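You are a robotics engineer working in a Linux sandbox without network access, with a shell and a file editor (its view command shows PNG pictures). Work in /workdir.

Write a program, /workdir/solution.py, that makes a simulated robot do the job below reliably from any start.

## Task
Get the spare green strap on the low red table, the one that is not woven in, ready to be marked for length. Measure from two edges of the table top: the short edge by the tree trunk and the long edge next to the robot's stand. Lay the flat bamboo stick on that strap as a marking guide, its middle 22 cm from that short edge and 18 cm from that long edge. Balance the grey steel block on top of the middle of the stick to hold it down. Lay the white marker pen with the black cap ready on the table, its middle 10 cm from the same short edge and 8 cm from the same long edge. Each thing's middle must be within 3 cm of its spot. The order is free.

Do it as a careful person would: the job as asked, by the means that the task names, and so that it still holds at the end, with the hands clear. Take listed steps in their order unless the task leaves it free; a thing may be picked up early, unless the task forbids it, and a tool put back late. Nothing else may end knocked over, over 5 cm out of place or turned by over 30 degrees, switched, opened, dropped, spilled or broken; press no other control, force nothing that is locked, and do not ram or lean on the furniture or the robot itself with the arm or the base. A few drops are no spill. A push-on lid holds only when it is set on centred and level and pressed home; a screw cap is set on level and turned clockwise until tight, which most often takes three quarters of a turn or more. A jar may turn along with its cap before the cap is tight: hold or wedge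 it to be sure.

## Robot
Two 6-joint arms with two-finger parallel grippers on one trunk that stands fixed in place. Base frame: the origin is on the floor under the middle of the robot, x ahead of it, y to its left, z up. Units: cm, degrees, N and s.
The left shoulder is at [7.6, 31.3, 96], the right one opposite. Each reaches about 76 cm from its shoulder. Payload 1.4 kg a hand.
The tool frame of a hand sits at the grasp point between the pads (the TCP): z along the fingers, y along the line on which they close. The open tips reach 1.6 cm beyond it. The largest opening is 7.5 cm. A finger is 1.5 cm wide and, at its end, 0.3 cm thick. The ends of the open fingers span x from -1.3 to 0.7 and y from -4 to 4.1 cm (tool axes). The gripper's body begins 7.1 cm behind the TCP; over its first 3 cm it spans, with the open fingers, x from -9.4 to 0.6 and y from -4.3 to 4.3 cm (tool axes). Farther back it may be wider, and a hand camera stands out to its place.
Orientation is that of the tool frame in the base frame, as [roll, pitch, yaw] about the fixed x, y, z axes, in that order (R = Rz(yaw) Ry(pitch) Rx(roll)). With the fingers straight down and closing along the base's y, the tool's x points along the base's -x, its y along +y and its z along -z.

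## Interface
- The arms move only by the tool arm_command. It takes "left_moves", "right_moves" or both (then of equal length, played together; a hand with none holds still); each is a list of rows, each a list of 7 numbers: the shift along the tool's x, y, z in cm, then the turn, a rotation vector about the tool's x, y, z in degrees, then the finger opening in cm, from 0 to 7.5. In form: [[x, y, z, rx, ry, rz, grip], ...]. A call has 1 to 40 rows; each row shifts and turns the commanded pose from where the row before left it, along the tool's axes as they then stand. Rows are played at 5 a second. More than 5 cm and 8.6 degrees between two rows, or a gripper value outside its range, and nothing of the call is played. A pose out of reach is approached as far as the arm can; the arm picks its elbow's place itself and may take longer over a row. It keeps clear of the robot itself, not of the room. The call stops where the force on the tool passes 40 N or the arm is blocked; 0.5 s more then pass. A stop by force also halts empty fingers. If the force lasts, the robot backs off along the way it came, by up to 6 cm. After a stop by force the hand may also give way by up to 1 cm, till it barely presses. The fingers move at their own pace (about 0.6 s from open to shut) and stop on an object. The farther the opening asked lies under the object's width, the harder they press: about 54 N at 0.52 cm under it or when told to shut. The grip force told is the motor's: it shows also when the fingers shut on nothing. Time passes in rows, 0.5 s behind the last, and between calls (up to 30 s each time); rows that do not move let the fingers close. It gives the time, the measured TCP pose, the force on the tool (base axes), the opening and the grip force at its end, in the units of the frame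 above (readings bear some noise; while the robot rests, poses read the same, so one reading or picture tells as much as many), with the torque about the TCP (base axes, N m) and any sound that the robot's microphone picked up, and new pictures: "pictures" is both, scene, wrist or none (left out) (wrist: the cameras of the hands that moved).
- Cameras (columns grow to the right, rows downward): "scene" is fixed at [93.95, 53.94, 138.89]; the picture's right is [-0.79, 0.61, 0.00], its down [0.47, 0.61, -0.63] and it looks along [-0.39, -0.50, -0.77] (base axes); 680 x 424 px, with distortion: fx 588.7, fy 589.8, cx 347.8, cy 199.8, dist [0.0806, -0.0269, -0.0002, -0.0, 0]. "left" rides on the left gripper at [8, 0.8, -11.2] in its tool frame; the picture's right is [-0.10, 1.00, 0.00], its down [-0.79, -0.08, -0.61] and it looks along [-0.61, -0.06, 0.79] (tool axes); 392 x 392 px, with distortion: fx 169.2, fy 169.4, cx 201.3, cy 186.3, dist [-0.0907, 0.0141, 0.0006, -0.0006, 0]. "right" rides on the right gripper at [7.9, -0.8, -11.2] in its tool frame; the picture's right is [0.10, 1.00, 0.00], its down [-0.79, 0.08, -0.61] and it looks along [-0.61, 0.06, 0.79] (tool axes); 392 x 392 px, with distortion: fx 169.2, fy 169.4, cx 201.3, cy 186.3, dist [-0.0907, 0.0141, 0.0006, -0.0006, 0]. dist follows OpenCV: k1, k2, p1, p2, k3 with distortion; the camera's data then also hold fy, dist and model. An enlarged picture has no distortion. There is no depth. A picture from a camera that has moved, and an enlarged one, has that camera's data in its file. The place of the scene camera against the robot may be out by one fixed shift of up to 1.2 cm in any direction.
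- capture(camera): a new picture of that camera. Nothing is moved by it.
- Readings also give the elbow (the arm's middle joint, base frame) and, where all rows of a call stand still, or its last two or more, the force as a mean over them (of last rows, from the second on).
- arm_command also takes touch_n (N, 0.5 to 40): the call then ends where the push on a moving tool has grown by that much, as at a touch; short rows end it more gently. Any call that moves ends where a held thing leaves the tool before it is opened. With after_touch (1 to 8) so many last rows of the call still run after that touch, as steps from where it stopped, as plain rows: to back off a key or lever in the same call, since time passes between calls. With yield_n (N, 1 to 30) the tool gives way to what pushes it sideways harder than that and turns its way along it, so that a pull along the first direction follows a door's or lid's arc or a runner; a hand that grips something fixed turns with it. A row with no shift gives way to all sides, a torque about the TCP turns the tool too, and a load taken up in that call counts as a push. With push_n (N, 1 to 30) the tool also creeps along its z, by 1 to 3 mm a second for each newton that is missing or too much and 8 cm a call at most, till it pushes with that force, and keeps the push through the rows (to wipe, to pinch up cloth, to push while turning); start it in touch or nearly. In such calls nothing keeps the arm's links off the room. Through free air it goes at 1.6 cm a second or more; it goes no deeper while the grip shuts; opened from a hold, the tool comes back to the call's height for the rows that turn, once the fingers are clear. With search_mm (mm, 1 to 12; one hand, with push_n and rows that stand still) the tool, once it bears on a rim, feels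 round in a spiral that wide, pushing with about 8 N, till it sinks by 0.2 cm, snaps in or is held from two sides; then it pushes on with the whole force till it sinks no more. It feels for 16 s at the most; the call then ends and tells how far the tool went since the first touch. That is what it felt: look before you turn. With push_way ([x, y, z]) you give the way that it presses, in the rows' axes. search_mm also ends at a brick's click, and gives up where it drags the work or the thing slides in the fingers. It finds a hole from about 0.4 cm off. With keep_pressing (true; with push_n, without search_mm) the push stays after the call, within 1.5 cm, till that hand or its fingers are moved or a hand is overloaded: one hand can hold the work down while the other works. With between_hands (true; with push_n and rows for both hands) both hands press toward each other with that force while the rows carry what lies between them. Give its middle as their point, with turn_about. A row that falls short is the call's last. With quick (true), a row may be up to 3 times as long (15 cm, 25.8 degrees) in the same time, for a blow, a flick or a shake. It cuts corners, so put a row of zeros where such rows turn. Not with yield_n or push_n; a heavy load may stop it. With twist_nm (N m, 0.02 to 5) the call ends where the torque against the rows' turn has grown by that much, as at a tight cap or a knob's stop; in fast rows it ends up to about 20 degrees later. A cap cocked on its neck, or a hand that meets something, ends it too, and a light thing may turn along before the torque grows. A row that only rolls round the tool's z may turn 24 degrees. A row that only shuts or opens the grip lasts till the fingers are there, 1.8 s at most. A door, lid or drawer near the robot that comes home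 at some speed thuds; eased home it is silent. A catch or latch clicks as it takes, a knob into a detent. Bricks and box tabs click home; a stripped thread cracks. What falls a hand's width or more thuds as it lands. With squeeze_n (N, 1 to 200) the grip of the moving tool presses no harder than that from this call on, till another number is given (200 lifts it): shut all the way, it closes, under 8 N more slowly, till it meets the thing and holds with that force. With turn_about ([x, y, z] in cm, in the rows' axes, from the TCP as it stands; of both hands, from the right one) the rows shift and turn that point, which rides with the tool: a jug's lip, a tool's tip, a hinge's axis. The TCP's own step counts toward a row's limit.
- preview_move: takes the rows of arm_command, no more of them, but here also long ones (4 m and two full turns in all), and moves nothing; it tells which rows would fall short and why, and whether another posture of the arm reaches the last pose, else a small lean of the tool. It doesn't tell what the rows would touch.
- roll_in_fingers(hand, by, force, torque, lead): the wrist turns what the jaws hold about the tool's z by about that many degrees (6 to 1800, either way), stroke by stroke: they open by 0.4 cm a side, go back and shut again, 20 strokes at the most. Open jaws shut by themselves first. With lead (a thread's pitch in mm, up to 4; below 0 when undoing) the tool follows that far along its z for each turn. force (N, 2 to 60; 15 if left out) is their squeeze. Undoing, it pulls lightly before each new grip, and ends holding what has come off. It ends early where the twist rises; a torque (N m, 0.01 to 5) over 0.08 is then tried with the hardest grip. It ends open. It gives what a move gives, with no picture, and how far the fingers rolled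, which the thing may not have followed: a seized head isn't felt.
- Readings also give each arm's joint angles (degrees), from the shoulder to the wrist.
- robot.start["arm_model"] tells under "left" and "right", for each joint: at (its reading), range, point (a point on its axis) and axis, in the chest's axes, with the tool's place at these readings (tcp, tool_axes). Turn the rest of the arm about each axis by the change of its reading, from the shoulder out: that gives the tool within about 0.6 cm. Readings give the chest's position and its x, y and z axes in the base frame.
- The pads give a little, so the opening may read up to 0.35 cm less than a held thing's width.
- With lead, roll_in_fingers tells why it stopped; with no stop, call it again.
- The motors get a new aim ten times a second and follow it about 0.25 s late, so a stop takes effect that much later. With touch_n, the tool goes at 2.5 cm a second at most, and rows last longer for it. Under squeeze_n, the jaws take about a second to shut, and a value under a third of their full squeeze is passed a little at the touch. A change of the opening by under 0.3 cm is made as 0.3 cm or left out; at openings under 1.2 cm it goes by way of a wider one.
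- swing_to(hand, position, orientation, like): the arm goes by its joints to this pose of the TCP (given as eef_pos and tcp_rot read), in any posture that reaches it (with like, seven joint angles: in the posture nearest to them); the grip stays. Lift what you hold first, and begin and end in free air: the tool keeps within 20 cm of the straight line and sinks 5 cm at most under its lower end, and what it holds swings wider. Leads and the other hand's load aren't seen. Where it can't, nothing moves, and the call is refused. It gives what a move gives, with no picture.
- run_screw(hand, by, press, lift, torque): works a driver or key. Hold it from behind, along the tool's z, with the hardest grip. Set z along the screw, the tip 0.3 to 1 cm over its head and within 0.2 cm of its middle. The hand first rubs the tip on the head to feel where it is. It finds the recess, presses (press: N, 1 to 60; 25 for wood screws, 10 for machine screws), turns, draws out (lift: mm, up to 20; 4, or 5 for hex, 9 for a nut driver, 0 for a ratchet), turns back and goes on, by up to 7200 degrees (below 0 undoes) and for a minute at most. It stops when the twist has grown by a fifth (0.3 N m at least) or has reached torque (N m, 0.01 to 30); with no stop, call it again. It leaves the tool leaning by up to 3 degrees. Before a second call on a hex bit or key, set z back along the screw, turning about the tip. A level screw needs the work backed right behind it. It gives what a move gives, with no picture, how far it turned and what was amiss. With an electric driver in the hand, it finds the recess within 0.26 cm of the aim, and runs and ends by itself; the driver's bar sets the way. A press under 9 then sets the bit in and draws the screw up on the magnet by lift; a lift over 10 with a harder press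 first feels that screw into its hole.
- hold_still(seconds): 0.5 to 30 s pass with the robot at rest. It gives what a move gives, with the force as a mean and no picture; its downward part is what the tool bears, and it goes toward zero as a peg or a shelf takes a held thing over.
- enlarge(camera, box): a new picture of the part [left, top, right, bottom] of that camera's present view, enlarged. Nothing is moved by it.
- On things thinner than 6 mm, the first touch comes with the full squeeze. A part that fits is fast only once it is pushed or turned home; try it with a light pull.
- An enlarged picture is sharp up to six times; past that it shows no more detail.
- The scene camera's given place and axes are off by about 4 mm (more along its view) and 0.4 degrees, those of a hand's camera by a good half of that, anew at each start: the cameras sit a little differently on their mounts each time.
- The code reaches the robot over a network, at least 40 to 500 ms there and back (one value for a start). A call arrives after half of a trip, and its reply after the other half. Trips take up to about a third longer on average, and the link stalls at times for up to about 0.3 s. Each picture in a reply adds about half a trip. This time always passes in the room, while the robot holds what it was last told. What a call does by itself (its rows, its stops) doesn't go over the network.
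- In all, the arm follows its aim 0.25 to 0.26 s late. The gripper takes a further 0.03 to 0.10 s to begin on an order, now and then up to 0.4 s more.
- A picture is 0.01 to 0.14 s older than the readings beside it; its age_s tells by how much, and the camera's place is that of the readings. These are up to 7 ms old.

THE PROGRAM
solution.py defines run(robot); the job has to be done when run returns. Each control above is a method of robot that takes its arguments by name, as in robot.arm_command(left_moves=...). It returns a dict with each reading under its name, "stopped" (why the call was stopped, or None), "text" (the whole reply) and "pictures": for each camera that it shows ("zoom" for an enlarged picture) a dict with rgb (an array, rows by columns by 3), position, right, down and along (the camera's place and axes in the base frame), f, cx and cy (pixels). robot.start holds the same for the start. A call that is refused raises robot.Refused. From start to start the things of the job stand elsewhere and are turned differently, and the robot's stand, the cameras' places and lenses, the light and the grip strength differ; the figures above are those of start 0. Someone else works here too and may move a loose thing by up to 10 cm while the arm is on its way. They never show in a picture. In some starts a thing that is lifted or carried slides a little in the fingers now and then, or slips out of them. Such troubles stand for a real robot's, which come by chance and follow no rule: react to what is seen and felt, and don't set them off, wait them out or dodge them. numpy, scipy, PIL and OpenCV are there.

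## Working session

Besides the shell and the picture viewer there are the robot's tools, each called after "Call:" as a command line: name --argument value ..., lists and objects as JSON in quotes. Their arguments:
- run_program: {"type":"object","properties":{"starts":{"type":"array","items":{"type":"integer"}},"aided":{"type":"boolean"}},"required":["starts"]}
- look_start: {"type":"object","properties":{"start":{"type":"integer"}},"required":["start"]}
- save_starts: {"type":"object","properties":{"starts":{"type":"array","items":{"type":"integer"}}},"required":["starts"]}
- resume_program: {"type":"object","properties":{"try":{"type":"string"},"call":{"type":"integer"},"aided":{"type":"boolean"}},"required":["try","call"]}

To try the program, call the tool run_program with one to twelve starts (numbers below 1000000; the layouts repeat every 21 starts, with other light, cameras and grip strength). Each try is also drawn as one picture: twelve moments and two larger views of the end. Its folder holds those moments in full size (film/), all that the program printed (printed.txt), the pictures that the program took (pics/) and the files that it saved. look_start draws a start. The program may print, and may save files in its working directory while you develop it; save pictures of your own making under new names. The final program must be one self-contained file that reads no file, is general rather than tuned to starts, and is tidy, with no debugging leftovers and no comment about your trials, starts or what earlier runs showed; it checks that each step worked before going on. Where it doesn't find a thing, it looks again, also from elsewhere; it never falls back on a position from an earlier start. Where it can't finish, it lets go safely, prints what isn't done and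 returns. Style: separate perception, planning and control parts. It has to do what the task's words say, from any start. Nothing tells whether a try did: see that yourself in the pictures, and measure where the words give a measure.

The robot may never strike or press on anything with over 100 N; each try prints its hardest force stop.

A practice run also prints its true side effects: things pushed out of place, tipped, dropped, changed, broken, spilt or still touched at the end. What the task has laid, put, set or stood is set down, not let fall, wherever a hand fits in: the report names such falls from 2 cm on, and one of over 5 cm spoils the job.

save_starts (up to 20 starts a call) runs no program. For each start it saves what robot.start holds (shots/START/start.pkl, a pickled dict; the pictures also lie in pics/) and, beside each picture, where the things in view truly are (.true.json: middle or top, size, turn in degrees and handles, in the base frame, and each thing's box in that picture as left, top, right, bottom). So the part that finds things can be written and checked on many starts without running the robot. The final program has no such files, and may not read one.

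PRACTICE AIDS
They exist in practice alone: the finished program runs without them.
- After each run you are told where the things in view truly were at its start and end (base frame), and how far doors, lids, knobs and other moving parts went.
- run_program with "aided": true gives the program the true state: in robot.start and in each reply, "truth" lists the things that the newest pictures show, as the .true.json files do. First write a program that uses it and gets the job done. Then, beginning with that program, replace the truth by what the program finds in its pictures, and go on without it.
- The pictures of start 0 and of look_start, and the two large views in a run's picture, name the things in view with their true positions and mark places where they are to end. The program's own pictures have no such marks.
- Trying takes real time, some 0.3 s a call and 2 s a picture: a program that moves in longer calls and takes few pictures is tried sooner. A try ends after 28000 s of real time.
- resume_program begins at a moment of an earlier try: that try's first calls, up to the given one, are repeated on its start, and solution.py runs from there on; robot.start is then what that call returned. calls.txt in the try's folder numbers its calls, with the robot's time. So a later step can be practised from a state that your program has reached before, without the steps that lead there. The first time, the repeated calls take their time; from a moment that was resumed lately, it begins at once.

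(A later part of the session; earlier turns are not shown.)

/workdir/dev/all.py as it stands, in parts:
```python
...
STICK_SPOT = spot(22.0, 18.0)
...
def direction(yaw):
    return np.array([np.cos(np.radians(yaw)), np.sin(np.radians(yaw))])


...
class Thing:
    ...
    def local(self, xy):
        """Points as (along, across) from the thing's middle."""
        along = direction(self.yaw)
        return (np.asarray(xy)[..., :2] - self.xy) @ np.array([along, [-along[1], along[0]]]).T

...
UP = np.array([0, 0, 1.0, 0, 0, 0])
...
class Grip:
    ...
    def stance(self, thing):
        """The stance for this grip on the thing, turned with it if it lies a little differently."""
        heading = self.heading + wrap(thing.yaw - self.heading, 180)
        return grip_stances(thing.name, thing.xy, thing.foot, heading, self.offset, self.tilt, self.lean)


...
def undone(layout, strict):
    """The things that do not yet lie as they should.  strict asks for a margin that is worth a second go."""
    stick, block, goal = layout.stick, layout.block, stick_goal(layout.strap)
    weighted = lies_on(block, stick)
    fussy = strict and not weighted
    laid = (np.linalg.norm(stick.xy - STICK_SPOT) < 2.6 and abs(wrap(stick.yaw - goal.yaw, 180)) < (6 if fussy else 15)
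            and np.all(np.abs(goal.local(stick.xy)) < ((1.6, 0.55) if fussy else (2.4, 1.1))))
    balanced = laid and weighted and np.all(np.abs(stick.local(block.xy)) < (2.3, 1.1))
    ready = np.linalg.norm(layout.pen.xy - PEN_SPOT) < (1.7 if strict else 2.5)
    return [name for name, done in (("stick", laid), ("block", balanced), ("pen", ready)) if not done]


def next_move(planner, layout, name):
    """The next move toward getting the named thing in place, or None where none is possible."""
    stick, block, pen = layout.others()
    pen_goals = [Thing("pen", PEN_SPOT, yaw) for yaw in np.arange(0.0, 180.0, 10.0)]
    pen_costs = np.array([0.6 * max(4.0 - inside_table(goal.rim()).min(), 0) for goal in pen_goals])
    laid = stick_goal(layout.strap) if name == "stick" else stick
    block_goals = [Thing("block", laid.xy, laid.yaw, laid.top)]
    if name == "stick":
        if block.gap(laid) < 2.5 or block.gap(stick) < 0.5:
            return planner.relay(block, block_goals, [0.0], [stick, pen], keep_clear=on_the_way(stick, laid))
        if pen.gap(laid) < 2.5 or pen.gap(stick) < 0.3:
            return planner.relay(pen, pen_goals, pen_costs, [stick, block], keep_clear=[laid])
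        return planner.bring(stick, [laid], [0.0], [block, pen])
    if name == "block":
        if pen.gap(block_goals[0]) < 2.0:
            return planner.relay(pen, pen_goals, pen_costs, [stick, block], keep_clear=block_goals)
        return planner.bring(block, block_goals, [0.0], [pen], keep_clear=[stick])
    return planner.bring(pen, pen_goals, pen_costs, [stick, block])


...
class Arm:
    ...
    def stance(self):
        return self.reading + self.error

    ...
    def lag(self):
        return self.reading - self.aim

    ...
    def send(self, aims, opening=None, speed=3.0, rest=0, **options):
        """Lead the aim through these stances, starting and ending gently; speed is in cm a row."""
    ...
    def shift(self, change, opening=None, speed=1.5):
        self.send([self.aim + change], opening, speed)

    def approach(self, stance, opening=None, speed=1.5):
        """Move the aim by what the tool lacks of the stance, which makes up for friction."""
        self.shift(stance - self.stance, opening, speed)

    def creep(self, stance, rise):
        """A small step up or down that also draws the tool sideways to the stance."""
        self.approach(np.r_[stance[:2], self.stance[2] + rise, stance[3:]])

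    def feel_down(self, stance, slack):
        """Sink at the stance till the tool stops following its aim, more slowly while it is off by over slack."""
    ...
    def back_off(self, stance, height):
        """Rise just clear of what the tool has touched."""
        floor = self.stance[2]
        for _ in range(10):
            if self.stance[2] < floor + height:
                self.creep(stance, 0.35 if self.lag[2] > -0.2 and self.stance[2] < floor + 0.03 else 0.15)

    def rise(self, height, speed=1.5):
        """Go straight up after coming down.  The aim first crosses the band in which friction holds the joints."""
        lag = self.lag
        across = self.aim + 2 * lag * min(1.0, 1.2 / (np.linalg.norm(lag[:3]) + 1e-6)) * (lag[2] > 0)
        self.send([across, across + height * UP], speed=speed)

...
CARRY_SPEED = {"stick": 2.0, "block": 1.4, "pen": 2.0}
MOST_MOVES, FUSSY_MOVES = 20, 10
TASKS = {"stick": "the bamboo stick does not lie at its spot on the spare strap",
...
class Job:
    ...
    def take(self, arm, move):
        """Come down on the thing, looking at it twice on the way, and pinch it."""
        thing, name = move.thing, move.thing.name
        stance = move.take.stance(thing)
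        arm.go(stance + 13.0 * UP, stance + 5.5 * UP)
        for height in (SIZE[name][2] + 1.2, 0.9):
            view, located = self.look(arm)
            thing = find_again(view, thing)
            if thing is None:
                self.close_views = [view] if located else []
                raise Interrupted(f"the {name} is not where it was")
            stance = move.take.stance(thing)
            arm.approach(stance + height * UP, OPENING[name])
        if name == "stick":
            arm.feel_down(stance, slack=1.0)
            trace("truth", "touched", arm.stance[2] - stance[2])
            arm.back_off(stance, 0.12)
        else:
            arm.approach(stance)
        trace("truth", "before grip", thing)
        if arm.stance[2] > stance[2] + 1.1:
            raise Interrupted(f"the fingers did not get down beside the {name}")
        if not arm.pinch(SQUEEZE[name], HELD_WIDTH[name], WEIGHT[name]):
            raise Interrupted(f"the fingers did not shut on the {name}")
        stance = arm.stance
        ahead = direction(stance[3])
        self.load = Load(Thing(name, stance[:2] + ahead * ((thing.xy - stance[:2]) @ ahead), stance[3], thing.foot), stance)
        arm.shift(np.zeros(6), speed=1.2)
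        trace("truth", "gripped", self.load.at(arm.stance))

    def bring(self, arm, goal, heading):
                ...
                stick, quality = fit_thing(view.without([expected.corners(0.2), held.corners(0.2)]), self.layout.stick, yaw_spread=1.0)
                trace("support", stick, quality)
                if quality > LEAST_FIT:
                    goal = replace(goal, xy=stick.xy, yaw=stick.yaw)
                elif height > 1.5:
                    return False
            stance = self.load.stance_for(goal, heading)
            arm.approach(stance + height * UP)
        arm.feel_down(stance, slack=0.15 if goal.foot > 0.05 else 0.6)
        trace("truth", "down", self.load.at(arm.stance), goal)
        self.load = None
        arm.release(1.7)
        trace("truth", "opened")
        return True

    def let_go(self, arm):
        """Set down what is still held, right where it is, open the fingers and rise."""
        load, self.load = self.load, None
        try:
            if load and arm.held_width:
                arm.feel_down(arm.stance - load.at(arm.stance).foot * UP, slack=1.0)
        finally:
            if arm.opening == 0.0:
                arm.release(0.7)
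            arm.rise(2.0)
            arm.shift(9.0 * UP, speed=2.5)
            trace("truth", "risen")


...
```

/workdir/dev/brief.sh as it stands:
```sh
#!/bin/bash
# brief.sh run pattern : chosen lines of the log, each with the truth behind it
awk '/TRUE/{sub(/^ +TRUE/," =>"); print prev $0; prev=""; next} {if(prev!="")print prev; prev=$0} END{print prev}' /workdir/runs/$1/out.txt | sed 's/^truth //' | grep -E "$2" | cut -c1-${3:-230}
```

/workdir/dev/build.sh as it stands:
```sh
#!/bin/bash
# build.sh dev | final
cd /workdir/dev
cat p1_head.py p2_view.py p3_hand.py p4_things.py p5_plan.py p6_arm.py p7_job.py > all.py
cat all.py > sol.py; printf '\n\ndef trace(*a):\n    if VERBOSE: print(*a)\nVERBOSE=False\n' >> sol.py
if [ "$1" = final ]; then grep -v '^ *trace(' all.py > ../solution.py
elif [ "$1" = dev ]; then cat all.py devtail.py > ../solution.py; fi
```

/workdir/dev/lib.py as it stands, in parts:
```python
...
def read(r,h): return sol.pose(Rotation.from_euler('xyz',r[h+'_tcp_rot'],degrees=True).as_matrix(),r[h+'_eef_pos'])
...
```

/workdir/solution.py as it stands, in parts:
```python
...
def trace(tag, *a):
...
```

```bash
cd /workdir/dev; for r in 010_start14 010_start25; do tac ../runs/$r/out.txt | awk '/^truth down block/{f=1} f{print} f&&/^truth held/{exit}' | tac | sed -E 's/ p\([^)]*\)//; s/ strap\(.*//; s/ +/ /g' | cut -c1-150; grep -A1 '^truth down block' ../runs/$r/out.txt | tail -1 | cut -c1-80; done
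```

```text
truth held block(-3.24,8.01 y25.3 f2.52) 0.85 block(-3.48,7.92 y25.3 f2.73)
 TRUE s(-3.1,8.5 y-154 f0.15 t0) b(-2.9,8.0 y-155 f2.65 t1)
support stick(-3.32,8.54 y25.9 f0.10) 0.96
 send r [-5.1 7.68 3.65 25.76 30.26 0.7 ] lag [-0.32 -0.25 0.34 -0.17 -0.92 -0.31] w4.00 F[-16. -10. 2.]
 send r [-4.48 7.9 3.64 25.57 31.07 0.47] lag [ 0.24 -0.16 0.63 -0.48 0. 0.15] w3.97 F[ 2. 1. -11.]
 send r [-4.57 8.05 3.54 25.92 31.59 -0.02] lag [ 0.72 0.08 0.65 -0.44 1.44 0.13] w4.00 F[ 9. 6. -13.]
 send r [-4.65 8.03 3.71 25.96 30.99 -0.05] lag [ 1.12 0.3 1.12 -0.36 2.29 0.08] w4.00 F[ 10. 5. -15.]
 send r [-4.87 7.89 3.31 25.97 30.88 0.12] lag [-0.23 -0.14 -0.4 0.01 -0.11 0.17] w4.00 F[-1. -0. -1.]
truth down block(-3.15,8.62 y26.0 f1.17) block(-3.32,8.54 y25.9 f0.80)
      TRUE s(-3.2,8.5 y-153 f0.05 t0) b(-2.2,8.5 y-155 f0.95 t2) p(-0.9,-26.1 y9
truth held block(-3.52,9.13 y24.2 f2.02) 1.01 block(-3.77,9.00 y24.3 f2.35)
 TRUE s(-3.4,10.1 y25 f0.15 t3) b(-3.1,9.5 y24 f2.05 t1)
support stick(-3.55,9.82 y25.6 f0.10) 1.00
 send r [-3.6 9.93 4.68 25.55 30.53 1.02] lag [ 0.24 0.24 0.73 -0.34 0.5 -0.04] w3.98 F[-14. -7. 1.]
 send r [-3.56 9.92 4.6 25.84 30.53 0.68] lag [ 0.58 0.28 0.95 -0.11 1.02 0.64] w3.98 F[-4. -2. -6.]
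 send r [-3.79 9.93 4.47 25.76 30.23 -0.08] lag [0.7 0.33 1.12 0.04 1.23 0.56] w3.98 F[ 2. 0. -9.]
 send r [-3.89 9.88 4.28 25.81 30.13 0. ] lag [0.71 0.34 1.23 0.24 1.35 0.56] w3.98 F[-12. -6. -0.]
 send r [-4.18 9.76 3.83 25.77 29.63 -0.09] lag [0.44 0.21 1.08 0.4 0.97 0.47] w3.98 F[-6. -3. -4.]
 send r [-3.98 9.85 3.19 25.61 29.74 -0.17] lag [0.37 0.19 0.74 0.4 0.69 0.3 ] w3.98 F[-11. -6. -3.]
 send r [-3.61 10.05 3.21 25.45 30.24 -0.25] lag [0.68 0.36 1.06 0.25 0.91 0.05] w3.98 F[ 6. 2. -11.]
 send r [-3.6 10.02 3.08 25.45 31.03 -0.08] lag [ 0.99 0.5 1.23 0.09 1.93 -0.02] w3.98 F[ 7. 3. -10.]
 send r [-3.65 10. 3.04 25.4 30.93 0.01] lag [ 1.25 0.62 1.49 -0.12 2.84 -0.02] w3.98 F[ 3. 2. -8.]
 send r [-3.81 9.98 3.06 25.56 30.33 0.09] lag [ 1.35 0.73 1.81 -0.16 3.16 0.07] w3.98 F[-7. -3. -4.]
 send r [-3.96 9.94 2.84 25.77 30.03 0.09] lag [-0.15 -0.04 -0.22 0.2 -0.3 -0. ] w3.98 F[ 5. 3. -4.]
truth down block(-3.61,9.88 y25.8 f0.74) block(-3.55,9.82 y25.6 f0.80)
      TRUE s(-3.6,10.1 y26 f0.05 t0) b(-2.7,10.2 y25 f0.75 t0) p(-14.0,-24.2 y92
```

```bash
cd /workdir/dev; python - <<'E'
import re
s=open('p6_arm.py').read()
a=s.index('    def creep(self'); b=s.index('    def rise(self')
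s=s[:a]+'''    def lower(self, stance, slack, least=-1.5):
        """Sink till the tool stays well behind its aim, or is only least over the stance; then relax the arm.

        On the way the tool is drawn in line with the stance, and sinks more slowly while it is off by over slack."""
        left = np.r_[direction(stance[3] + 90), 0, 0, 0, 0]
        for _ in range(30):
            height = self.stance[2] - stance[2]
            if height < least or self.lag[2] > 1.1 + 0.06 * self.weight:
                break
            off = (stance - self.stance) @ left if height > 0.25 else 0.0
            self.shift(off * left - min(0.35 if abs(off) < slack else 0.15, height - least + 0.1) * UP)
        self.weight = 0.0
        self.send([self.reading], speed=1.2)

'''+s[b:]
open('p6_arm.py','w').write(s)
s=open('p7_job.py').read()
s=s.replace('''        if name == "stick":
            arm.feel_down(stance, slack=1.0)
            trace("truth", "touched", arm.stance[2] - stance[2])
            arm.back_off(stance, 0.12)
        else:
            arm.approach(stance)
''','''        arm.approach(stance + (STRAP_CLEARANCE if name == "stick" and thing.foot > 0.05 else 0.0) * UP)
''')
s=s.replace("stance[2] + 1.1:","stance[2] + 1.2:")
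s=s.replace('''        arm.feel_down(stance, slack=0.15 if goal.foot > 0.05 else 0.6)
''','''        arm.lower(stance, slack=0.15 if goal.foot > 0.05 else 0.6, least=STRAP_CLEARANCE if name == "stick" else -1.5)
''')
s=s.replace("arm.feel_down(arm.stance - load","arm.lower(arm.stance - load")
s=s.replace('''MOST_MOVES, FUSSY''','''STRAP_CLEARANCE = 0.3       # the stick is taken and let go so much higher, as a touch drags the loose strap
MOST_MOVES, FUSSY''')
open('p7_job.py','w').write(s)
s=open('p5_plan.py').read()
s=s.replace('''    balanced = laid and weighted and np.all(np.abs(stick.local(block.xy)) < (2.3, 1.1))
''','''    balanced = (laid and weighted and np.all(np.abs(stick.local(block.xy)) < (2.3, 1.1))
                and np.linalg.norm(block.xy - STICK_SPOT) < 2.6)
''')
open('p5_plan.py','w').write(s)
E
./build.sh dev; python -c "import ast;ast.parse(open('/workdir/solution.py').read())"; grep -n "feel_down\|creep\|back_off" all.py
```

```text
(no output)
```

Call:
run_program --starts '[5,6,7,8]' --aided true

```text
start 5: the program ran to its end; ended at 237 s after 166 calls; force stops 0; side effects: none; picture: runs/011_start5/film.png
truly, at the start (base frame, cm): bamboo packing stick middle [65.5, 13.8, 52.3], turned 180.0 degrees; red table top top [55.0, -10.0, 52.0], turned 88.0 degrees; steel weight middle [44.7, 1.1, 53.3], turned 90.0 degrees; marker pen middle [52.6, -32.4, 52.9], turned 90.0 degrees; spare strap on the red table middle [49.5, -0.3, 52.1], its own corners [[36.2, -5.7, 52.0], [60.9, 2.6, 52.1], [73.4, 9.6, 52.3], [24.5, -6.7, 52.4]], 100% lying open; second long strap on the red table middle [58.7, -20.8, 52.1], its own corners [[34.4, -25.6, 52.1], [83.4, -19.1, 52.3], [78.7, -17.9, 52.1], [50.7, -20.5, 52.1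]], 100% lying open; fourth long strap on the red table middle [61.1, -16.6, 52.1], its own corners [[37.5, -18.4, 52.1], [84.8, -16.4, 51.9], [84.8, -14.9, 51.9], [37.4, -16.9, 52.1]], 100% lying open; low table middle [55.0, -10.0, 26.0], turned 88.0 degrees; third long strap on the red table middle [64.2, -18.4, 52.6], its own corners [[42.4, -20.6, 52.7], [86.2, -18.8, 52.8], [76.5, -17.0, 52.8], [49.3, -18.3, 52.7]], 100% lying open; first long strap on the red table middle [62.6, -22.0, 52.1], its own corners [[39.7, -25.3, 52.0], [85.7, -20.3, 51.5], [85.6, -18.8, 51.5], [39.5, -23.8, 52.0]], 100% lying open; far cross strap on the red table middle [61.8, -23.8, 52.2], its own corners [[63.4, -36.5, 52.0], [62.4, -13.7, 52.2], [59.2, 3.0, 52.2], [60.7, -50.6, 52.7]], 100% lying open; middle cross strap on the red table middle [64.8, -20.7, 52.1], its own corners [[65.9, -40.3, 52.1], [64.8, -1.1, 52.3], [63.4, -1.1, 52.3], [64.4, -40.3, 52.1]], 100% lying open; near cross strap on the red table middle [68.0, -17.9, 52.3], its own corners [[70.5, -36.7, 52.1], [67.1, 1.7, 52.2], [64.2, 8.2, 54.1], [69.1, -44.5, 52.9]], 100% lying open
truly, at the end (base frame, cm): bamboo packing stick middle [51.1, -0.2, 52.4], turned -163.0 degrees; red table top top [55.0, -10.0, 52.0], turned 88.0 degrees; steel weight middle [52.1, 0.0, 54.0], turned 18.0 degrees; marker pen middle [42.2, 12.7, 52.8], turned -122.0 degrees; spare strap on the red table middle [49.7, -0.2, 52.1], its own corners [[36.4, -5.6, 52.0], [61.1, 2.7, 52.0], [73.6, 9.8, 52.3], [24.7, -6.6, 52.4]], 100% lying open; second long strap on the red table middle [58.7, -21.6, 52.1], its own corners [[34.3, -25.6, 52.1], [83.4, -20.7, 52.2], [78.8, -19.3, 52.1], [50.7, -21.0, 52.1]], 100% lying open; far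 cross strap on the red table middle [61.8, -24.7, 52.2], its own corners [[63.0, -37.4, 52.0], [62.7, -14.6, 52.2], [59.9, 2.2, 52.2], [59.9, -51.4, 52.7]], 100% lying open; fourth long strap on the red table middle [61.3, -17.4, 52.1], its own corners [[37.6, -18.5, 52.1], [85.0, -18.0, 51.9], [85.0, -16.5, 51.9], [37.6, -17.0, 52.1]], 100% lying open; first long strap on the red table middle [62.6, -22.8, 52.1], its own corners [[39.6, -25.4, 52.0], [85.7, -22.0, 51.4], [85.7, -20.5, 51.4], [39.5, -23.9, 52.0]], 100% lying open; low table middle [55.0, -10.0, 26.0], turned 88.0 degrees; third long strap on the red table middle [64.3, -19.3, 52.6], its own corners [[42.4, -20.8, 52.6], [86.2, -20.5, 52.8], [76.7, -18.4, 52.8], [49.4, -18.8, 52.6]], 100% lying open; middle cross strap on the red table middle [64.8, -21.7, 52.1], its own corners [[65.3, -41.3, 52.1], [65.5, -2.0, 52.3], [64.0, -2.0, 52.3], [63.8, -41.3, 52.1]], 100% lying open; near cross strap on the red table middle [68.1, -19.0, 52.3], its own corners [[70.0, -37.8, 52.1], [67.8, 0.6, 52.2], [65.2, 7.2, 54.2], [68.4, -45.6, 52.9]], 100% lying open
Done: the stick lies on the spare strap, the block is balanced on it and the pen lies ready.

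start 6: the program ran to its end; ended at 254 s after 167 calls; force stops 0; side effects: none; picture: runs/011_start6/film.png
truly, at the start (base frame, cm): bamboo packing stick middle [56.6, 4.8, 52.3], turned -180.0 degrees; red table top top [55.0, -20.0, 52.0], turned 88.0 degrees; steel weight middle [37.6, -1.2, 53.2], turned 90.0 degrees; marker pen middle [35.4, -41.7, 52.9], turned 90.0 degrees; spare strap on the red table middle [49.5, -10.3, 52.1], its own corners [[36.2, -15.7, 52.0], [60.9, -7.4, 52.0], [73.4, -0.4, 52.3], [24.5, -16.7, 52.4]], 100% lying open; low table middle [55.0, -20.0, 26.0], turned 88.0 degrees; second long strap on the red table middle [58.7, -30.8, 52.1], its own corners [[34.4, -35.6, 52.0], [83.4, -29.1, 52.3], [78.7, -27.9, 52.1], [50.7, -30.5, 52.1]], 100% lying open; fourth long strap on the red table middle [61.1, -26.6, 52.1], its own corners [[37.5, -28.4, 52.1], [84.8, -26.4, 51.9], [84.8, -24.9, 51.9], [37.4, -26.9, 52.1]], 100% lying open; third long strap on the red table middle [64.2, -28.4, 52.6], its own corners [[42.4, -30.6, 52.7], [86.2, -28.8, 52.8], [76.5, -27.0, 52.8], [49.3, -28.3, 52.7]], 100% lying open; first long strap on the red table middle [62.6, -32.0, 52.1], its own corners [[39.7, -35.3, 52.0], [85.7, -30.3, 51.5], [85.6, -28.8, 51.5], [39.5, -33.8, 52.0]], 100% lying open; far cross strap on the red table middle [61.8, -33.8, 52.2], its own corners [[63.4, -46.5, 52.0], [62.4, -23.7, 52.2], [59.2, -7.0, 52.2], [60.7, -60.6, 52.7]], 100% lying open; middle cross strap on the red table middle [64.8, -30.7, 52.1], its own corners [[65.9, -50.3, 52.1], [64.8, -11.1, 52.3], [63.4, -11.1, 52.3], [64.4, -50.3, 52.1]], 100% lying open; near cross strap on the red table middle [68.0, -27.9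, 52.3], its own corners [[70.5, -46.7, 52.1], [67.1, -8.3, 52.2], [64.2, -1.8, 54.1], [69.1, -54.5, 52.9]], 100% lying open
truly, at the end (base frame, cm): bamboo packing stick middle [52.5, -10.1, 52.4], turned 18.0 degrees; red table top top [55.0, -20.0, 52.0], turned 88.0 degrees; steel weight middle [53.1, -10.1, 54.0], turned 16.0 degrees; marker pen middle [41.5, 1.9, 52.9], turned -122.0 degrees; spare strap on the red table middle [49.7, -10.2, 52.1], its own corners [[36.4, -15.6, 52.0], [61.1, -7.4, 52.0], [73.7, -0.4, 52.3], [24.6, -16.5, 52.4]], 100% lying open; second long strap on the red table middle [58.7, -30.8, 52.1], its own corners [[34.4, -35.6, 52.1], [83.4, -29.1, 52.3], [78.7, -27.9, 52.1], [50.7, -30.5, 52.1]], 100% lying open; far cross strap on the red table middle [61.9, -33.8, 52.2], its own corners [[63.4, -46.5, 52.0], [62.5, -23.7, 52.2], [59.5, -7.0, 52.1], [60.6, -60.6, 52.7]], 100% lying open; fourth long strap on the red table middle [61.1, -26.6, 52.1], its own corners [[37.5, -28.4, 52.1], [84.8, -26.4, 51.9], [84.8, -24.9, 51.9], [37.5, -26.9, 52.1]], 100% lying open; first long strap on the red table middle [62.6, -32.0, 52.1], its own corners [[39.7, -35.3, 52.0], [85.7, -30.3, 51.5], [85.6, -28.8, 51.5], [39.5, -33.8, 52.0]], 100% lying open; third long strap on the red table middle [64.2, -28.4, 52.6], its own corners [[42.4, -30.6, 52.7], [86.2, -28.8, 52.8], [76.5, -27.0, 52.8], [49.3, -28.3, 52.7]], 100% lying open; low table middle [55.0, -20.0, 26.0], turned 88.0 degrees; middle cross strap on the red table middle [64.8, -30.7, 52.1], its own corners [[65.9, -50.3, 52.1], [64.9, -11.1, 52.3], [63.4, -11.1, 52.3], [64.4, -50.3, 52.1]], 100% lying open; near cross strap on the red table middle [68.0, -27.9, 52.3], its own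 corners [[70.5, -46.7, 52.1], [67.1, -8.3, 52.2], [64.3, -1.8, 54.1], [69.1, -54.5, 52.9]], 100% lying open
Done: the stick lies on the spare strap, the block is balanced on it and the pen lies ready.

start 7: the program ran to its end; ended at 991 s after 713 calls; force stops 0; side effects: spare strap was pushed out of place; picture: runs/011_start7/film.png
truly, at the start (base frame, cm): bamboo packing stick middle [46.6, 12.0, 52.3], turned 180.0 degrees; red table top top [50.0, -10.0, 52.0], turned 88.0 degrees; steel weight middle [33.9, -2.2, 53.3], turned 90.0 degrees; marker pen middle [44.4, -34.4, 52.9], turned 90.0 degrees; second long strap on the red table middle [53.7, -20.8, 52.1], its own corners [[29.4, -25.6, 52.1], [78.4, -19.1, 52.3], [73.7, -17.9, 52.1], [45.7, -20.5, 52.1]], 100% lying open; fourth long strap on the red table middle [56.1, -16.6, 52.1], its own corners [[32.5, -18.4, 52.1], [79.8, -16.4, 51.9], [79.8, -14.9, 51.9], [32.4, -16.9, 52.1]], 100% lying open; far cross strap on the red table middle [56.8, -23.8, 52.2], its own corners [[58.4, -36.5, 52.0], [57.4, -13.7, 52.2], [54.2, 3.0, 52.2], [55.7, -50.6, 52.7]], 100% lying open; first long strap on the red table middle [57.6, -22.0, 52.1], its own corners [[34.7, -25.3, 52.0], [80.7, -20.3, 51.5], [80.6, -18.8, 51.5], [34.5, -23.8, 52.0]], 100% lying open; low table middle [50.0, -10.0, 26.0], turned 88.0 degrees; third long strap on the red table middle [59.2, -18.4, 52.6], its own corners [[37.4, -20.6, 52.7], [81.2, -18.8, 52.8], [71.5, -17.0, 52.8], [44.3, -18.3, 52.7]], 100% lying open; middle cross strap on the red table middle [59.8, -20.7, 52.1], its own corners [[60.9, -40.3, 52.1], [59.8, -1.1, 52.3], [58.4, -1.1, 52.3], [59.4, -40.3, 52.1]], 100% lying open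; spare strap on the red table middle [44.5, -0.3, 52.1], its own corners [[31.2, -5.7, 52.0], [55.9, 2.6, 52.0], [68.4, 9.6, 52.3], [19.5, -6.7, 52.5]], 100% lying open; near cross strap on the red table middle [63.0, -17.9, 52.3], its own corners [[65.5, -36.7, 52.1], [62.1, 1.7, 52.2], [59.2, 8.2, 54.1], [64.1, -44.5, 52.9]], 100% lying open
truly, at the end (base frame, cm): bamboo packing stick middle [49.1, 0.2, 52.4], turned -90.0 degrees; red table top top [50.0, -10.0, 52.0], turned 88.0 degrees; steel weight middle [48.9, -0.4, 54.0], turned -90.0 degrees; marker pen middle [37.1, 12.7, 52.9], turned -122.0 degrees; spare strap on the red table middle [48.9, -3.6, 52.2], its own corners [[50.0, -17.8, 52.2], [49.7, 8.1, 52.0], [47.6, 22.3, 52.3], [47.8, -29.4, 52.8]], 100% lying open; second long strap on the red table middle [54.6, -21.6, 52.1], its own corners [[30.0, -24.2, 52.1], [79.3, -22.0, 52.1], [74.8, -20.4, 52.0], [46.7, -20.5, 52.1]], 100% lying open; far cross strap on the red table middle [57.2, -24.7, 52.2], its own corners [[57.1, -37.5, 52.0], [59.2, -14.8, 52.3], [58.3, 2.2, 52.1], [52.4, -51.1, 52.7]], 100% lying open; first long strap on the red table middle [58.4, -23.0, 52.1], its own corners [[35.3, -24.2, 52.0], [81.5, -23.4, 51.2], [81.6, -21.9, 51.2], [35.3, -22.7, 52.0]], 100% lying open; fourth long strap on the red table middle [57.4, -17.5, 52.1], its own corners [[33.8, -17.3, 52.1], [81.0, -19.4, 51.8], [81.1, -17.9, 51.8], [33.8, -15.8, 52.1]], 100% lying open; low table middle [50.0, -10.0, 26.0], turned 88.0 degrees; third long strap on the red table middle [60.4, -19.6, 52.6], its own corners [[38.4, -19.8, 52.6], [82.2, -22.0, 52.8], [72.7, -19.3, 52.8], [45.5, -18.2, 52.6]], 100% lying open; middle cross strap on the red table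 middle [60.7, -22.0, 52.1], its own corners [[60.0, -41.6, 52.1], [62.5, -2.4, 52.3], [61.0, -2.3, 52.3], [58.5, -41.5, 52.1]], 100% lying open; near cross strap on the red table middle [64.1, -19.4, 52.3], its own corners [[65.0, -38.4, 52.1], [65.0, 0.1, 52.2], [62.7, 6.8, 54.1], [62.9, -46.0, 52.9]], 100% lying open
Looking again: the stick is not where it was
Done: the stick lies on the spare strap, the block is balanced on it and the pen lies ready.

start 8: the program ran to its end; ended at 235 s after 173 calls; force stops 0; side effects: none; picture: runs/011_start8/film.png
truly, at the start (base frame, cm): bamboo packing stick middle [65.0, 16.1, 52.3], turned -180.0 degrees; red table top top [55.0, -5.0, 52.0], turned 88.0 degrees; steel weight middle [38.4, 15.7, 53.2], turned 90.0 degrees; marker pen middle [55.1, -26.3, 52.9], turned 90.0 degrees; spare strap on the red table middle [49.5, 4.7, 52.1], its own corners [[36.2, -0.7, 52.0], [60.9, 7.6, 52.0], [73.4, 14.6, 52.3], [24.5, -1.7, 52.4]], 100% lying open; second long strap on the red table middle [58.7, -15.8, 52.1], its own corners [[34.4, -20.6, 52.1], [83.4, -14.1, 52.3], [78.7, -12.9, 52.1], [50.7, -15.5, 52.1]], 100% lying open; low table middle [55.0, -5.0, 26.0], turned 88.0 degrees; fourth long strap on the red table middle [61.1, -11.6, 52.1], its own corners [[37.5, -13.4, 52.1], [84.8, -11.4, 51.9], [84.8, -9.9, 51.9], [37.4, -11.9, 52.1]], 100% lying open; far cross strap on the red table middle [61.8, -18.8, 52.2], its own corners [[63.4, -31.5, 52.0], [62.4, -8.7, 52.2], [59.2, 8.0, 52.2], [60.7, -45.6, 52.7]], 100% lying open; first long strap on the red table middle [62.6, -17.0, 52.1], its own corners [[39.7, -20.3, 52.0], [85.7, -15.3, 51.5], [85.6, -13.8, 51.5], [39.5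, -18.8, 52.0]], 100% lying open; third long strap on the red table middle [64.2, -13.4, 52.6], its own corners [[42.4, -15.6, 52.7], [86.2, -13.8, 52.8], [76.5, -12.0, 52.8], [49.3, -13.3, 52.7]], 100% lying open; middle cross strap on the red table middle [64.8, -15.7, 52.1], its own corners [[65.9, -35.3, 52.1], [64.8, 3.9, 52.3], [63.4, 3.9, 52.3], [64.4, -35.3, 52.1]], 100% lying open; near cross strap on the red table middle [68.0, -12.9, 52.3], its own corners [[70.5, -31.7, 52.1], [67.1, 6.7, 52.2], [64.2, 13.2, 54.1], [69.1, -39.5, 52.9]], 100% lying open
truly, at the end (base frame, cm): bamboo packing stick middle [51.8, 5.4, 52.4], turned -161.0 degrees; red table top top [55.0, -5.0, 52.0], turned 88.0 degrees; steel weight middle [52.7, 5.5, 54.0], turned -161.0 degrees; marker pen middle [42.3, 17.5, 52.9], turned 58.0 degrees; spare strap on the red table middle [49.5, 4.9, 52.1], its own corners [[36.1, -0.2, 52.0], [61.0, 7.5, 52.0], [73.7, 14.3, 52.3], [24.3, -0.9, 52.4]], 100% lying open; second long strap on the red table middle [58.7, -16.2, 52.1], its own corners [[34.4, -20.6, 52.1], [83.4, -14.9, 52.0], [78.7, -13.6, 52.0], [50.7, -15.8, 52.1]], 100% lying open; far cross strap on the red table middle [61.8, -19.2, 52.2], its own corners [[63.2, -31.9, 52.0], [62.5, -9.1, 52.2], [59.7, 7.6, 52.1], [60.3, -46.0, 52.7]], 100% lying open; fourth long strap on the red table middle [61.2, -12.0, 52.1], its own corners [[37.6, -13.5, 52.1], [84.9, -12.1, 51.9], [84.9, -10.6, 51.9], [37.5, -12.0, 52.1]], 100% lying open; first long strap on the red table middle [62.6, -17.4, 52.1], its own corners [[39.6, -20.2, 52.0], [85.7, -16.2, 51.3], [85.6, -14.7, 51.3], [39.5, -18.7, 52.0]], 100% lying open; low table middle [55.0, -5.0, 26.0], turned 88.0 degrees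; third long strap on the red table middle [64.3, -13.8, 52.6], its own corners [[42.4, -15.6, 52.6], [86.2, -14.7, 52.8], [76.6, -12.7, 52.8], [49.3, -13.5, 52.6]], 100% lying open; middle cross strap on the red table middle [64.8, -16.2, 52.2], its own corners [[65.6, -35.8, 52.1], [65.1, 3.5, 52.3], [63.6, 3.4, 52.3], [64.1, -35.8, 52.1]], 100% lying open; near cross strap on the red table middle [68.0, -13.5, 52.3], its own corners [[70.2, -32.3, 52.1], [67.5, 6.1, 52.2], [64.7, 12.7, 54.1], [68.7, -40.1, 52.9]], 100% lying open
Done: the stick lies on the spare strap, the block is balanced on it and the pen lies ready.
```

```bash
cd /workdir/dev; ./brief.sh 011_start7 '^(\[|move|interrupted)' 400 | sed -E 's/ pen\([^)]*\)//; s/ p\([^)]*\)//; s/layout.*strap(\([^)]*\)) \[/strap\1 [/; s/ f-?0\.[0-9]+//g' | cut -c1-190 | head -44
```

```text
[5s] strap(-4.09,9.73 y21.0) ['stick', 'block', 'pen'] => s(-4.2,21.9 y182 t0) b(-16.4,7.2 y92 t0) strap(-30.6,2.2 18.4,18.9)
move right block(-16.57,7.26 y91.8) h92 o0.0 t20 l0 -> block(-12.00,-2.00 y0.0) h0 o0.0 t20 l0 cost 4.2
[70s] strap(-4.05,9.64 y21.0) ['stick', 'block', 'pen'] => s(-4.2,21.9 y182 t0) b(-11.1,-2.0 y1 t0) strap(-30.6,2.2 18.4,18.9)
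move left stick(-4.16,21.61 y1.7) h2 o-1.5 t25 l0 -> stick(-4.05,9.64 y21.0) h21 o-1.5 t25 l0 cost 0.2
[116s] strap(-4.12,9.80 y21.0) ['block', 'pen'] => s(-4.3,9.7 y-159 t0) b(-11.1,-2.0 y1 t0) strap(-30.6,2.2 18.4,18.9)
move right block(-11.29,-1.64 y0.7) h1 o0.0 t20 l0 -> block(-4.36,9.35 y20.5) h20 o0.0 t20 l0 cost 0.0
[167s] strap(-3.42,8.57 y32.0) ['stick', 'block', 'pen'] => s(-4.0,9.5 y-156 t12) b(-4.5,11.7 y22 t12) strap(-27.7,-4.1 17.3,21.7)
move right block(-4.56,11.62 y21.7) h22 o0.0 t20 l8 -> block(-12.00,16.00 y45.0) h45 o0.0 t20 l0 cost 21.0
[230s] strap(-0.39,7.07 y56.0) ['stick', 'block', 'pen'] => s(-4.5,11.2 y-159 t0) b(-11.1,16.2 y45 t0) strap(-17.5,-14.2 13.0,27.6)
move right stick(-4.64,10.84 y21.4) h21 o0.0 t25 l0 -> stick(-2.18,8.27 y56.0) h56 o0.0 t25 l0 cost 0.6
[279s] strap(-0.60,7.21 y56.0) ['block', 'pen'] => s(-2.0,8.5 y-124 t0) b(-11.1,16.2 y45 t0) strap(-17.6,-14.2 12.8,27.6)
move right block(-11.19,16.00 y45.5) h45 o0.0 t25 l0 -> block(-2.11,8.32 y55.6) h56 o0.0 t25 l0 cost 0.1
[335s] strap(-0.46,7.11 y56.0) ['pen'] => s(-1.6,8.8 y-124 t0) b(-1.2,9.0 y56 t0) strap(-17.6,-14.2 12.8,27.6)
move right h-88 o0.0 t25 l0 -> pen(-14.00,21.50 y60.0) h60 o0.0 t25 l0 cost 0.3
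[401s] strap(-0.46,7.11 y56.0) ['block'] => s(-1.6,8.8 y-124 t0) b(-1.2,9.0 y56 t0) strap(-17.6,-14.2 12.8,27.6)
move right block(-1.49,8.74 y55.3) h55 o0.0 t25 l0 -> block(-1.63,8.62 y55.5) h56 o0.0 t25 l0 cost 0.1
[456s] strap(-0.46,7.11 y56.0) ['stick', 'block'] => s(-1.3,9.0 y-124 t0) b(-0.6,9.7 y56 t0) strap(-17.6,-14.2 12.8,27.6)
move right block(-0.90,9.44 y56.0) h56 o0.0 t30 l0 -> block(-8.00,14.00 y60.0) h60 o0.0 t30 l0 cost 5.7
[515s] strap(-0.46,7.11 y56.0) ['stick', 'block'] => s(-1.2,9.0 y-124 t0) b(-7.0,15.1 y59 t0) strap(-17.6,-14.2 12.8,27.6)
move right stick(-1.53,8.68 y56.2) h56 o0.0 t25 l0 -> stick(-2.18,8.27 y56.0) h56 o0.0 t25 l0 cost 0.1
interrupted the stick is not where it was
[540s] strap(-0.46,7.11 y56.0) ['block'] => s(-1.2,9.0 y-124 t0) b(-7.0,15.1 y59 t0) strap(-17.6,-14.2 12.8,27.6)
move right block(-7.44,14.69 y59.3) h59 o0.0 t25 l0 -> block(-1.59,8.77 y56.2) h56 o0.0 t25 l0 cost 0.3
[597s] strap(-0.37,7.05 y56.0) ['stick', 'block'] => s(-1.2,9.0 y-124 t0) b(-0.4,9.8 y57 t0) strap(-17.5,-14.3 12.8,27.6)
move right block(-0.75,9.58 y56.3) h56 o0.0 t30 l0 -> block(-8.00,14.00 y60.0) h60 o0.0 t30 l0 cost 5.7
[655s] strap(-0.21,6.99 y56.5) ['stick', 'block'] => s(-1.0,9.0 y-123 t0) b(-7.2,14.8 y60 t0) strap(-17.3,-14.5 12.9,27.6)
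move right stick(-1.29,8.70 y56.7) h57 o-3.0 t20 l0 -> stick(-2.17,8.29 y56.5) h56 o-3.0 t20 l0 cost 0.7
[705s] strap(-1.78,9.60 y-87.5) ['stick', 'block'] => s(-1.3,9.3 y-122 t0) b(-7.2,14.8 y60 t0) strap(-3.6,32.2 -0.2,-19.5)
move left block(-7.48,14.49 y59.6) h60 o0.0 t20 l0 -> block(-14.00,4.00 y75.0) h-105 o0.0 t20 l0 cost 8.6
[774s] strap(-1.70,9.60 y-87.5) ['stick', 'block'] => s(-1.3,9.3 y-122 t0) b(-14.0,3.6 y-106 t0) strap(-3.6,32.2 -0.2,-19.5)
move right stick(-1.39,8.97 y57.9) h58 o-3.0 t30 l0 -> stick(-1.80,9.60 y-87.5) h92 o-3.0 t30 l0 cost 1.3
[826s] strap(-1.60,9.60 y-87.5) ['stick', 'block'] => s(-1.3,10.8 y-86 t0) b(-14.0,3.6 y-106 t0) strap(-3.5,32.2 -0.1,-19.6)
move left stick(-1.39,10.15 y92.5) h-87 o-3.0 t35 l0 -> stick(-1.80,9.60 y-87.5) h-88 o-3.0 t35 l0 cost 0.9
[873s] strap(-1.60,9.60 y-87.5) ['block'] => s(-1.7,9.7 y-88 t0) b(-14.0,3.6 y-106 t0) strap(-3.6,32.2 -0.2,-19.5)
move right block(-14.23,3.45 y73.9) h74 o0.0 t30 l0 -> block(-1.75,9.39 y91.4) h91 o0.0 t30 l0 cost 0.9
[932s] strap(-1.50,9.61 y-87.5) ['block'] => s(-1.5,10.2 y-88 t0) b(-1.3,11.1 y-89 t0) strap(-3.5,32.2 -0.3,-19.6)
move left block(-1.57,10.85 y90.5) h-90 o0.0 t30 l0 -> block(-1.63,9.75 y91.4) h-89 o0.0 t30 l0 cost 1.8
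[988s] strap(-1.50,9.61 y-87.5) [] => s(-1.3,10.2 y-88 t0) b(-1.4,9.6 y-88 t0) strap(-3.5,32.2 -0.0,-19.5)
```

View /workdir/runs/011_start7/film.png

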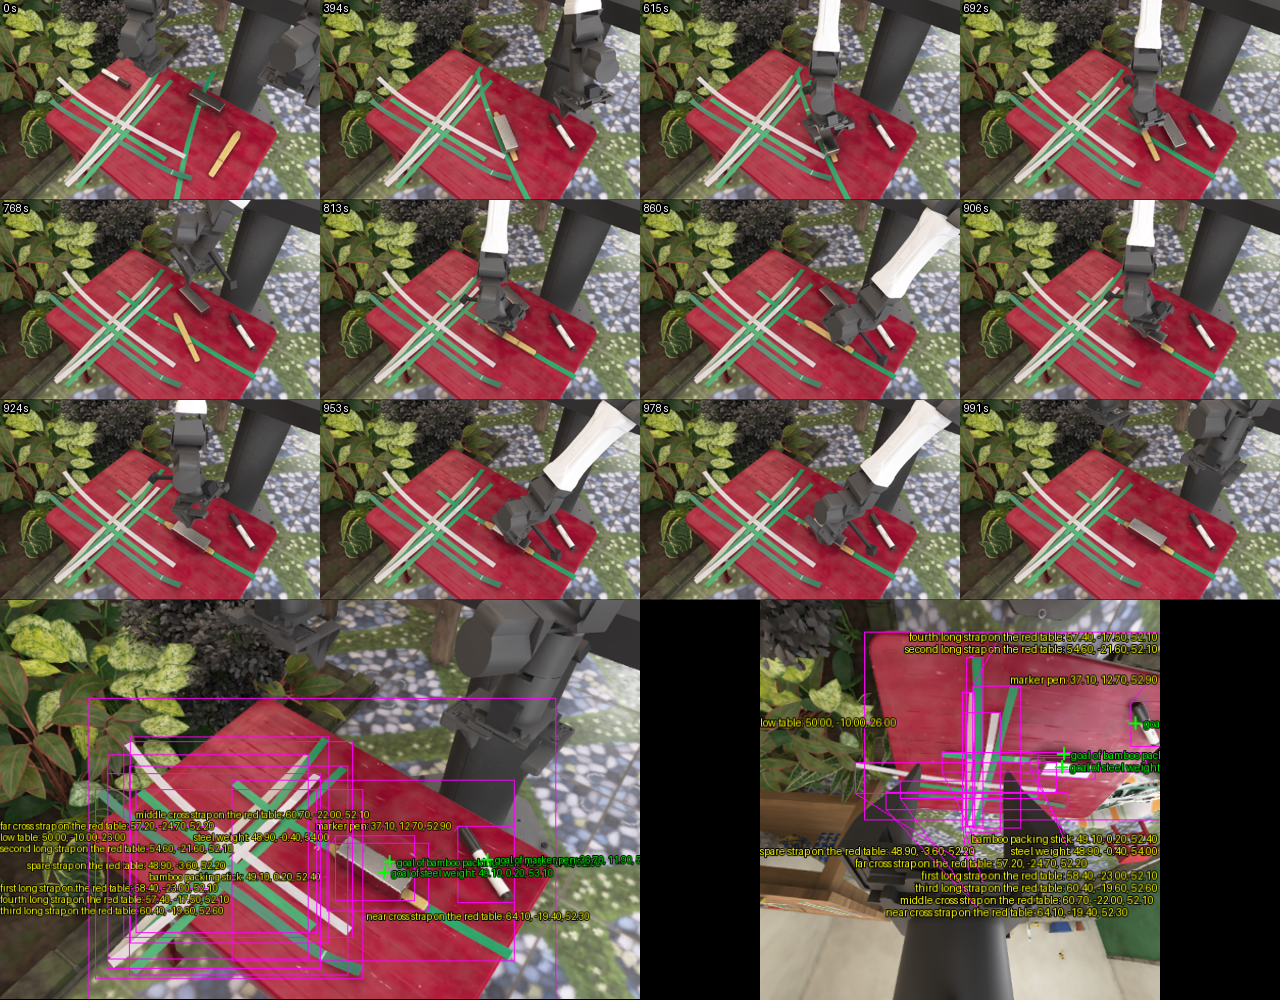

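```bash
cd /workdir/dev; awk '/^move/{c++} c==3' ../runs/011_start7/out.txt | sed -E 's/ p\([^)]*\)//; s/ +/ /g' | cut -c1-150 | awk '/truth gripped/{f=1} f{print} /truth risen/{getline; print; exit}'; echo; awk '/^move/{c++} c==4' ../runs/011_start7/out.txt | sed -E 's/ p\([^)]*\)//; s/ +/ /g' | cut -c1-150 | head -22
```

```text
truth gripped block(-11.38,-1.52 y0.3 f0.11)
 TRUE s(-4.3,9.7 y-159 f0.15 t0) b(-11.1,-2.0 y1 f0.05 t0) strap(-30.6,2.2 18.4,18.9)
 send r [-11.26 -1.35 4.2 0.3 20.06 0.76] lag [-0.06 -0.03 -0.51 -0.1 -0.11 0.01] w3.98 F[ 2. 2. -13.]
 send r [-11.71 -1.57 4.83 0.39 19.56 0.48] lag [-0.22 -0.05 -0.44 0.05 -0.4 0.29] w3.98 F[ 1. 1. -17.]
 send r [-8.95 2.02 5.34 6.56 19.76 0.67] lag [ 0.19 -0.08 0.07 -0.5 -0.2 0.54] w3.98 F[ 1. -0. -10.]
 send r [-6.42 5.64 5.47 13.26 20.06 0.67] lag [ 0.38 -0.06 0.2 -0.51 0.1 0.6 ] w3.98 F[-3. -3. -6.]
 send r [-4.02 9.15 5.46 20.1 20.26 0.76] lag [ 0.44 -0.17 0.19 -0.39 0.3 0.76] w3.98 F[-10. -6. -1.]
 look#17 r q0.81 err [ 1.47 -0.52 0.54 -1.49 0.73 -1.21]
truth held block(-4.70,7.81 y20.3 f2.70) 0.64 block(-3.99,8.79 y20.3 f2.79)
 TRUE s(-4.3,9.7 y-159 f0.15 t0) b(-3.8,8.7 y20 f1.55 t2) strap(-30.6,2.2 18.4,18.9)
support stick(-4.26,9.55 y20.5 f0.10) 1.00
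 send r [-4.47 10.3 5.57 21.04 20.04 0.11] lag [0.51 0.14 0.79 0.18 0.39 0.87] w3.98 F[-6. -6. -4.]
 look#18 r q0.84 err [ 1.47 -0.64 0.51 -1.29 0.78 -1.1 ]
truth held block(-5.11,9.10 y21.3 f3.38) 0.56 block(-4.20,9.75 y21.2 f3.28)
 TRUE s(-4.3,9.7 y-159 f0.15 t0) b(-4.2,10.2 y21 f2.05 t2) strap(-30.6,2.2 18.4,18.9)
support stick(-4.26,9.51 y20.5 f0.10) 1.00
 send r [-4.61 10.31 4.34 20.45 20.18 -0.06] lag [0.52 0.25 1.06 0.13 0.62 0.81] w3.98 F[-10. -8. -1.]
 send r [-4.48 10.4 4.33 20.45 20.29 -0.06] lag [0.63 0.44 1.4 0.13 0.72 0.81] w3.98 F[-7. -6. -1.]
 send r [-4.31 10.49 4.26 20.39 20.39 0.03] lag [0.74 0.66 1.68 0.06 0.82 0.91] w3.98 F[-6. -5. -2.]
 send r [-4.38 10.37 4.13 20.38 20.09 0.04] lag [-0.07 -0.12 -0.13 -0.01 -0.3 0. ] w3.98 F[ 2. 1. -1.]
truth down block(-4.02,9.68 y20.4 f1.86) block(-4.26,9.51 y20.5 f0.80)
 TRUE s(-4.1,9.9 y-159 f0.05 t0) b(-4.0,10.5 y20 f0.75 t0) strap(-30.5,2.4 18.6,18.9)
 send r [-4.4 10.36 4.12 20.38 20.09 0.04] lag [-0.09 -0.13 -0.14 -0.01 -0.3 0. ] w7.38 F[0. 0. 0.]
truth opened
 TRUE s(-4.0,9.5 y-156 f0.15 t12) b(-4.5,11.7 y22 f0.45 t12) strap(-27.7,-4.1 17.3,21.7)
 send r [-4.55 10.29 5.53 20.44 19.88 -0.06] lag [-0.24 -0.2 -0.73 0.06 -0.5 -0.09] w7.38 F[ 8. 6. -7.]
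 send r [-4.31 10.4 14.57 20.38 20.09 0.04] lag [ 0. -0.09 -0.69 -0.01 -0.3 0. ] w7.38 F[ 6. 5. -5.]
truth risen
 TRUE s(-4.0,9.5 y-156 f0.15 t12) b(-4.5,11.7 y22 f0.45 t12) strap(-27.7,-4.1 17.3,21.7)

move right block(-4.56,11.62 y21.7 f-0.00) h22 o0.0 t20 l8 -> block(-12.00,16.00 y45.0 f0.00) h45 o0.0 t20 l0 cost 21.0
 send l [-23.26 44.7 25.08 0.19 9.92 0.37] lag [ 0.17 0.04 -0.05 0.19 -0.08 0.37] w7.48 F[ 2. 0. -2.]
 send r [-4.44 11.39 8.4 21.1 20.11 7.79] lag [ 0.31 -0.04 0.35 -0.6 0.11 -0.21] w7.38 F[-6. -4. 4.]
 look#21 r q0.85 err [ 1.52 -0.73 0.83 -1.63 0.52 -0.75]
again 0.92 [block(-4.75,11.81 y22.1 f-0.00) 0.91] [block(-4.75,11.81 y22.1 f-0.00) 0.91]
 send r [-4.86 11.56 6.33 22.21 20.08 8.5 ] lag [ 0.39 -0.11 0.42 -0.46 0.19 0.29] w6.97 F[-4. -3. 3.]
 look#22 r q0.82 err [ 1.54 -0.75 0.85 -1.53 0.48 -0.81]
again 0.92 [block(-4.75,11.77 y22.1 f-0.00) 0.91] [block(-4.75,11.77 y22.1 f-0.00) 0.91]
 send r [-5.08 11.61 3.46 22.45 19.91 7.78] lag [ 0.24 -0.09 0.43 -0.1 0.1 0.07] w6.97 F[-8. -6. 7.]
 send r [-4.93 11.58 2.63 22.24 20.3 7.57] lag [ 0.24 -0.1 0.51 0.05 0.4 -0.36] w6.97 F[-4. -5. 4.]
truth before grip block(-4.75,11.77 y22.1 f-0.00)
 TRUE s(-4.0,9.5 y-156 f0.15 t10) b(-4.5,11.7 y22 f0.45 t12) strap(-27.3,-4.6 17.1,22.0)
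 send r [-4.69 11.45 2.67 21.94 20.06 6.83] lag [ 0.49 -0.23 0.55 -0.25 0.16 -1.11] w4.01 F[2. 2. 1.]
 send r [-4.47 11.63 2.97 21.96 20.39 7.28] lag [ 0.7 -0.04 0.85 -0.24 0.49 -0.65] w3.98 F[-4. -3. -5.]
truth gripped block(-4.41,11.66 y22.0 f0.30)
 TRUE s(-4.4,10.7 y-155 f0.05 t0) b(-4.3,11.7 y21 f0.85 t6) strap(-18.5,-13.5 13.5,27.2)
 send r [-3.82 11.84 4.92 21.64 20.48 7.18] lag [-0.05 0.25 -0.6 -0.08 -0.39 0.55] w3.98 F[ 9. 6. -16.]
 send r [-4.76 11.09 4.85 21.51 19.05 6.87] lag [-0.29 -0.54 -0.82 -0.45 -1.01 0.05] w3.98 F[-6. -4. -8.]
 send r [-8.16 13.27 5.19 33.24 19.27 4.78] lag [ 0.1 -0.52 -0.48 -0.24 -0.79 1.36] w3.98 F[ 4. 3. -14.]
 send r [-11.93 15.47 5.1 44.87 19.2 1.65] lag [ 0.12 -0.49 -0.57 -0.13 -0.86 1.65] w3.98 F[ 6. 6. -18.]
 look#23 r q0.71 err [ 1.38 -0.41 0.46 -1.95 -0.32 -1.57]
truth held block(-11.74,15.93 y44.4 f2.37) 0.99 block(-12.05,15.86 y44.5 f2.03)
```

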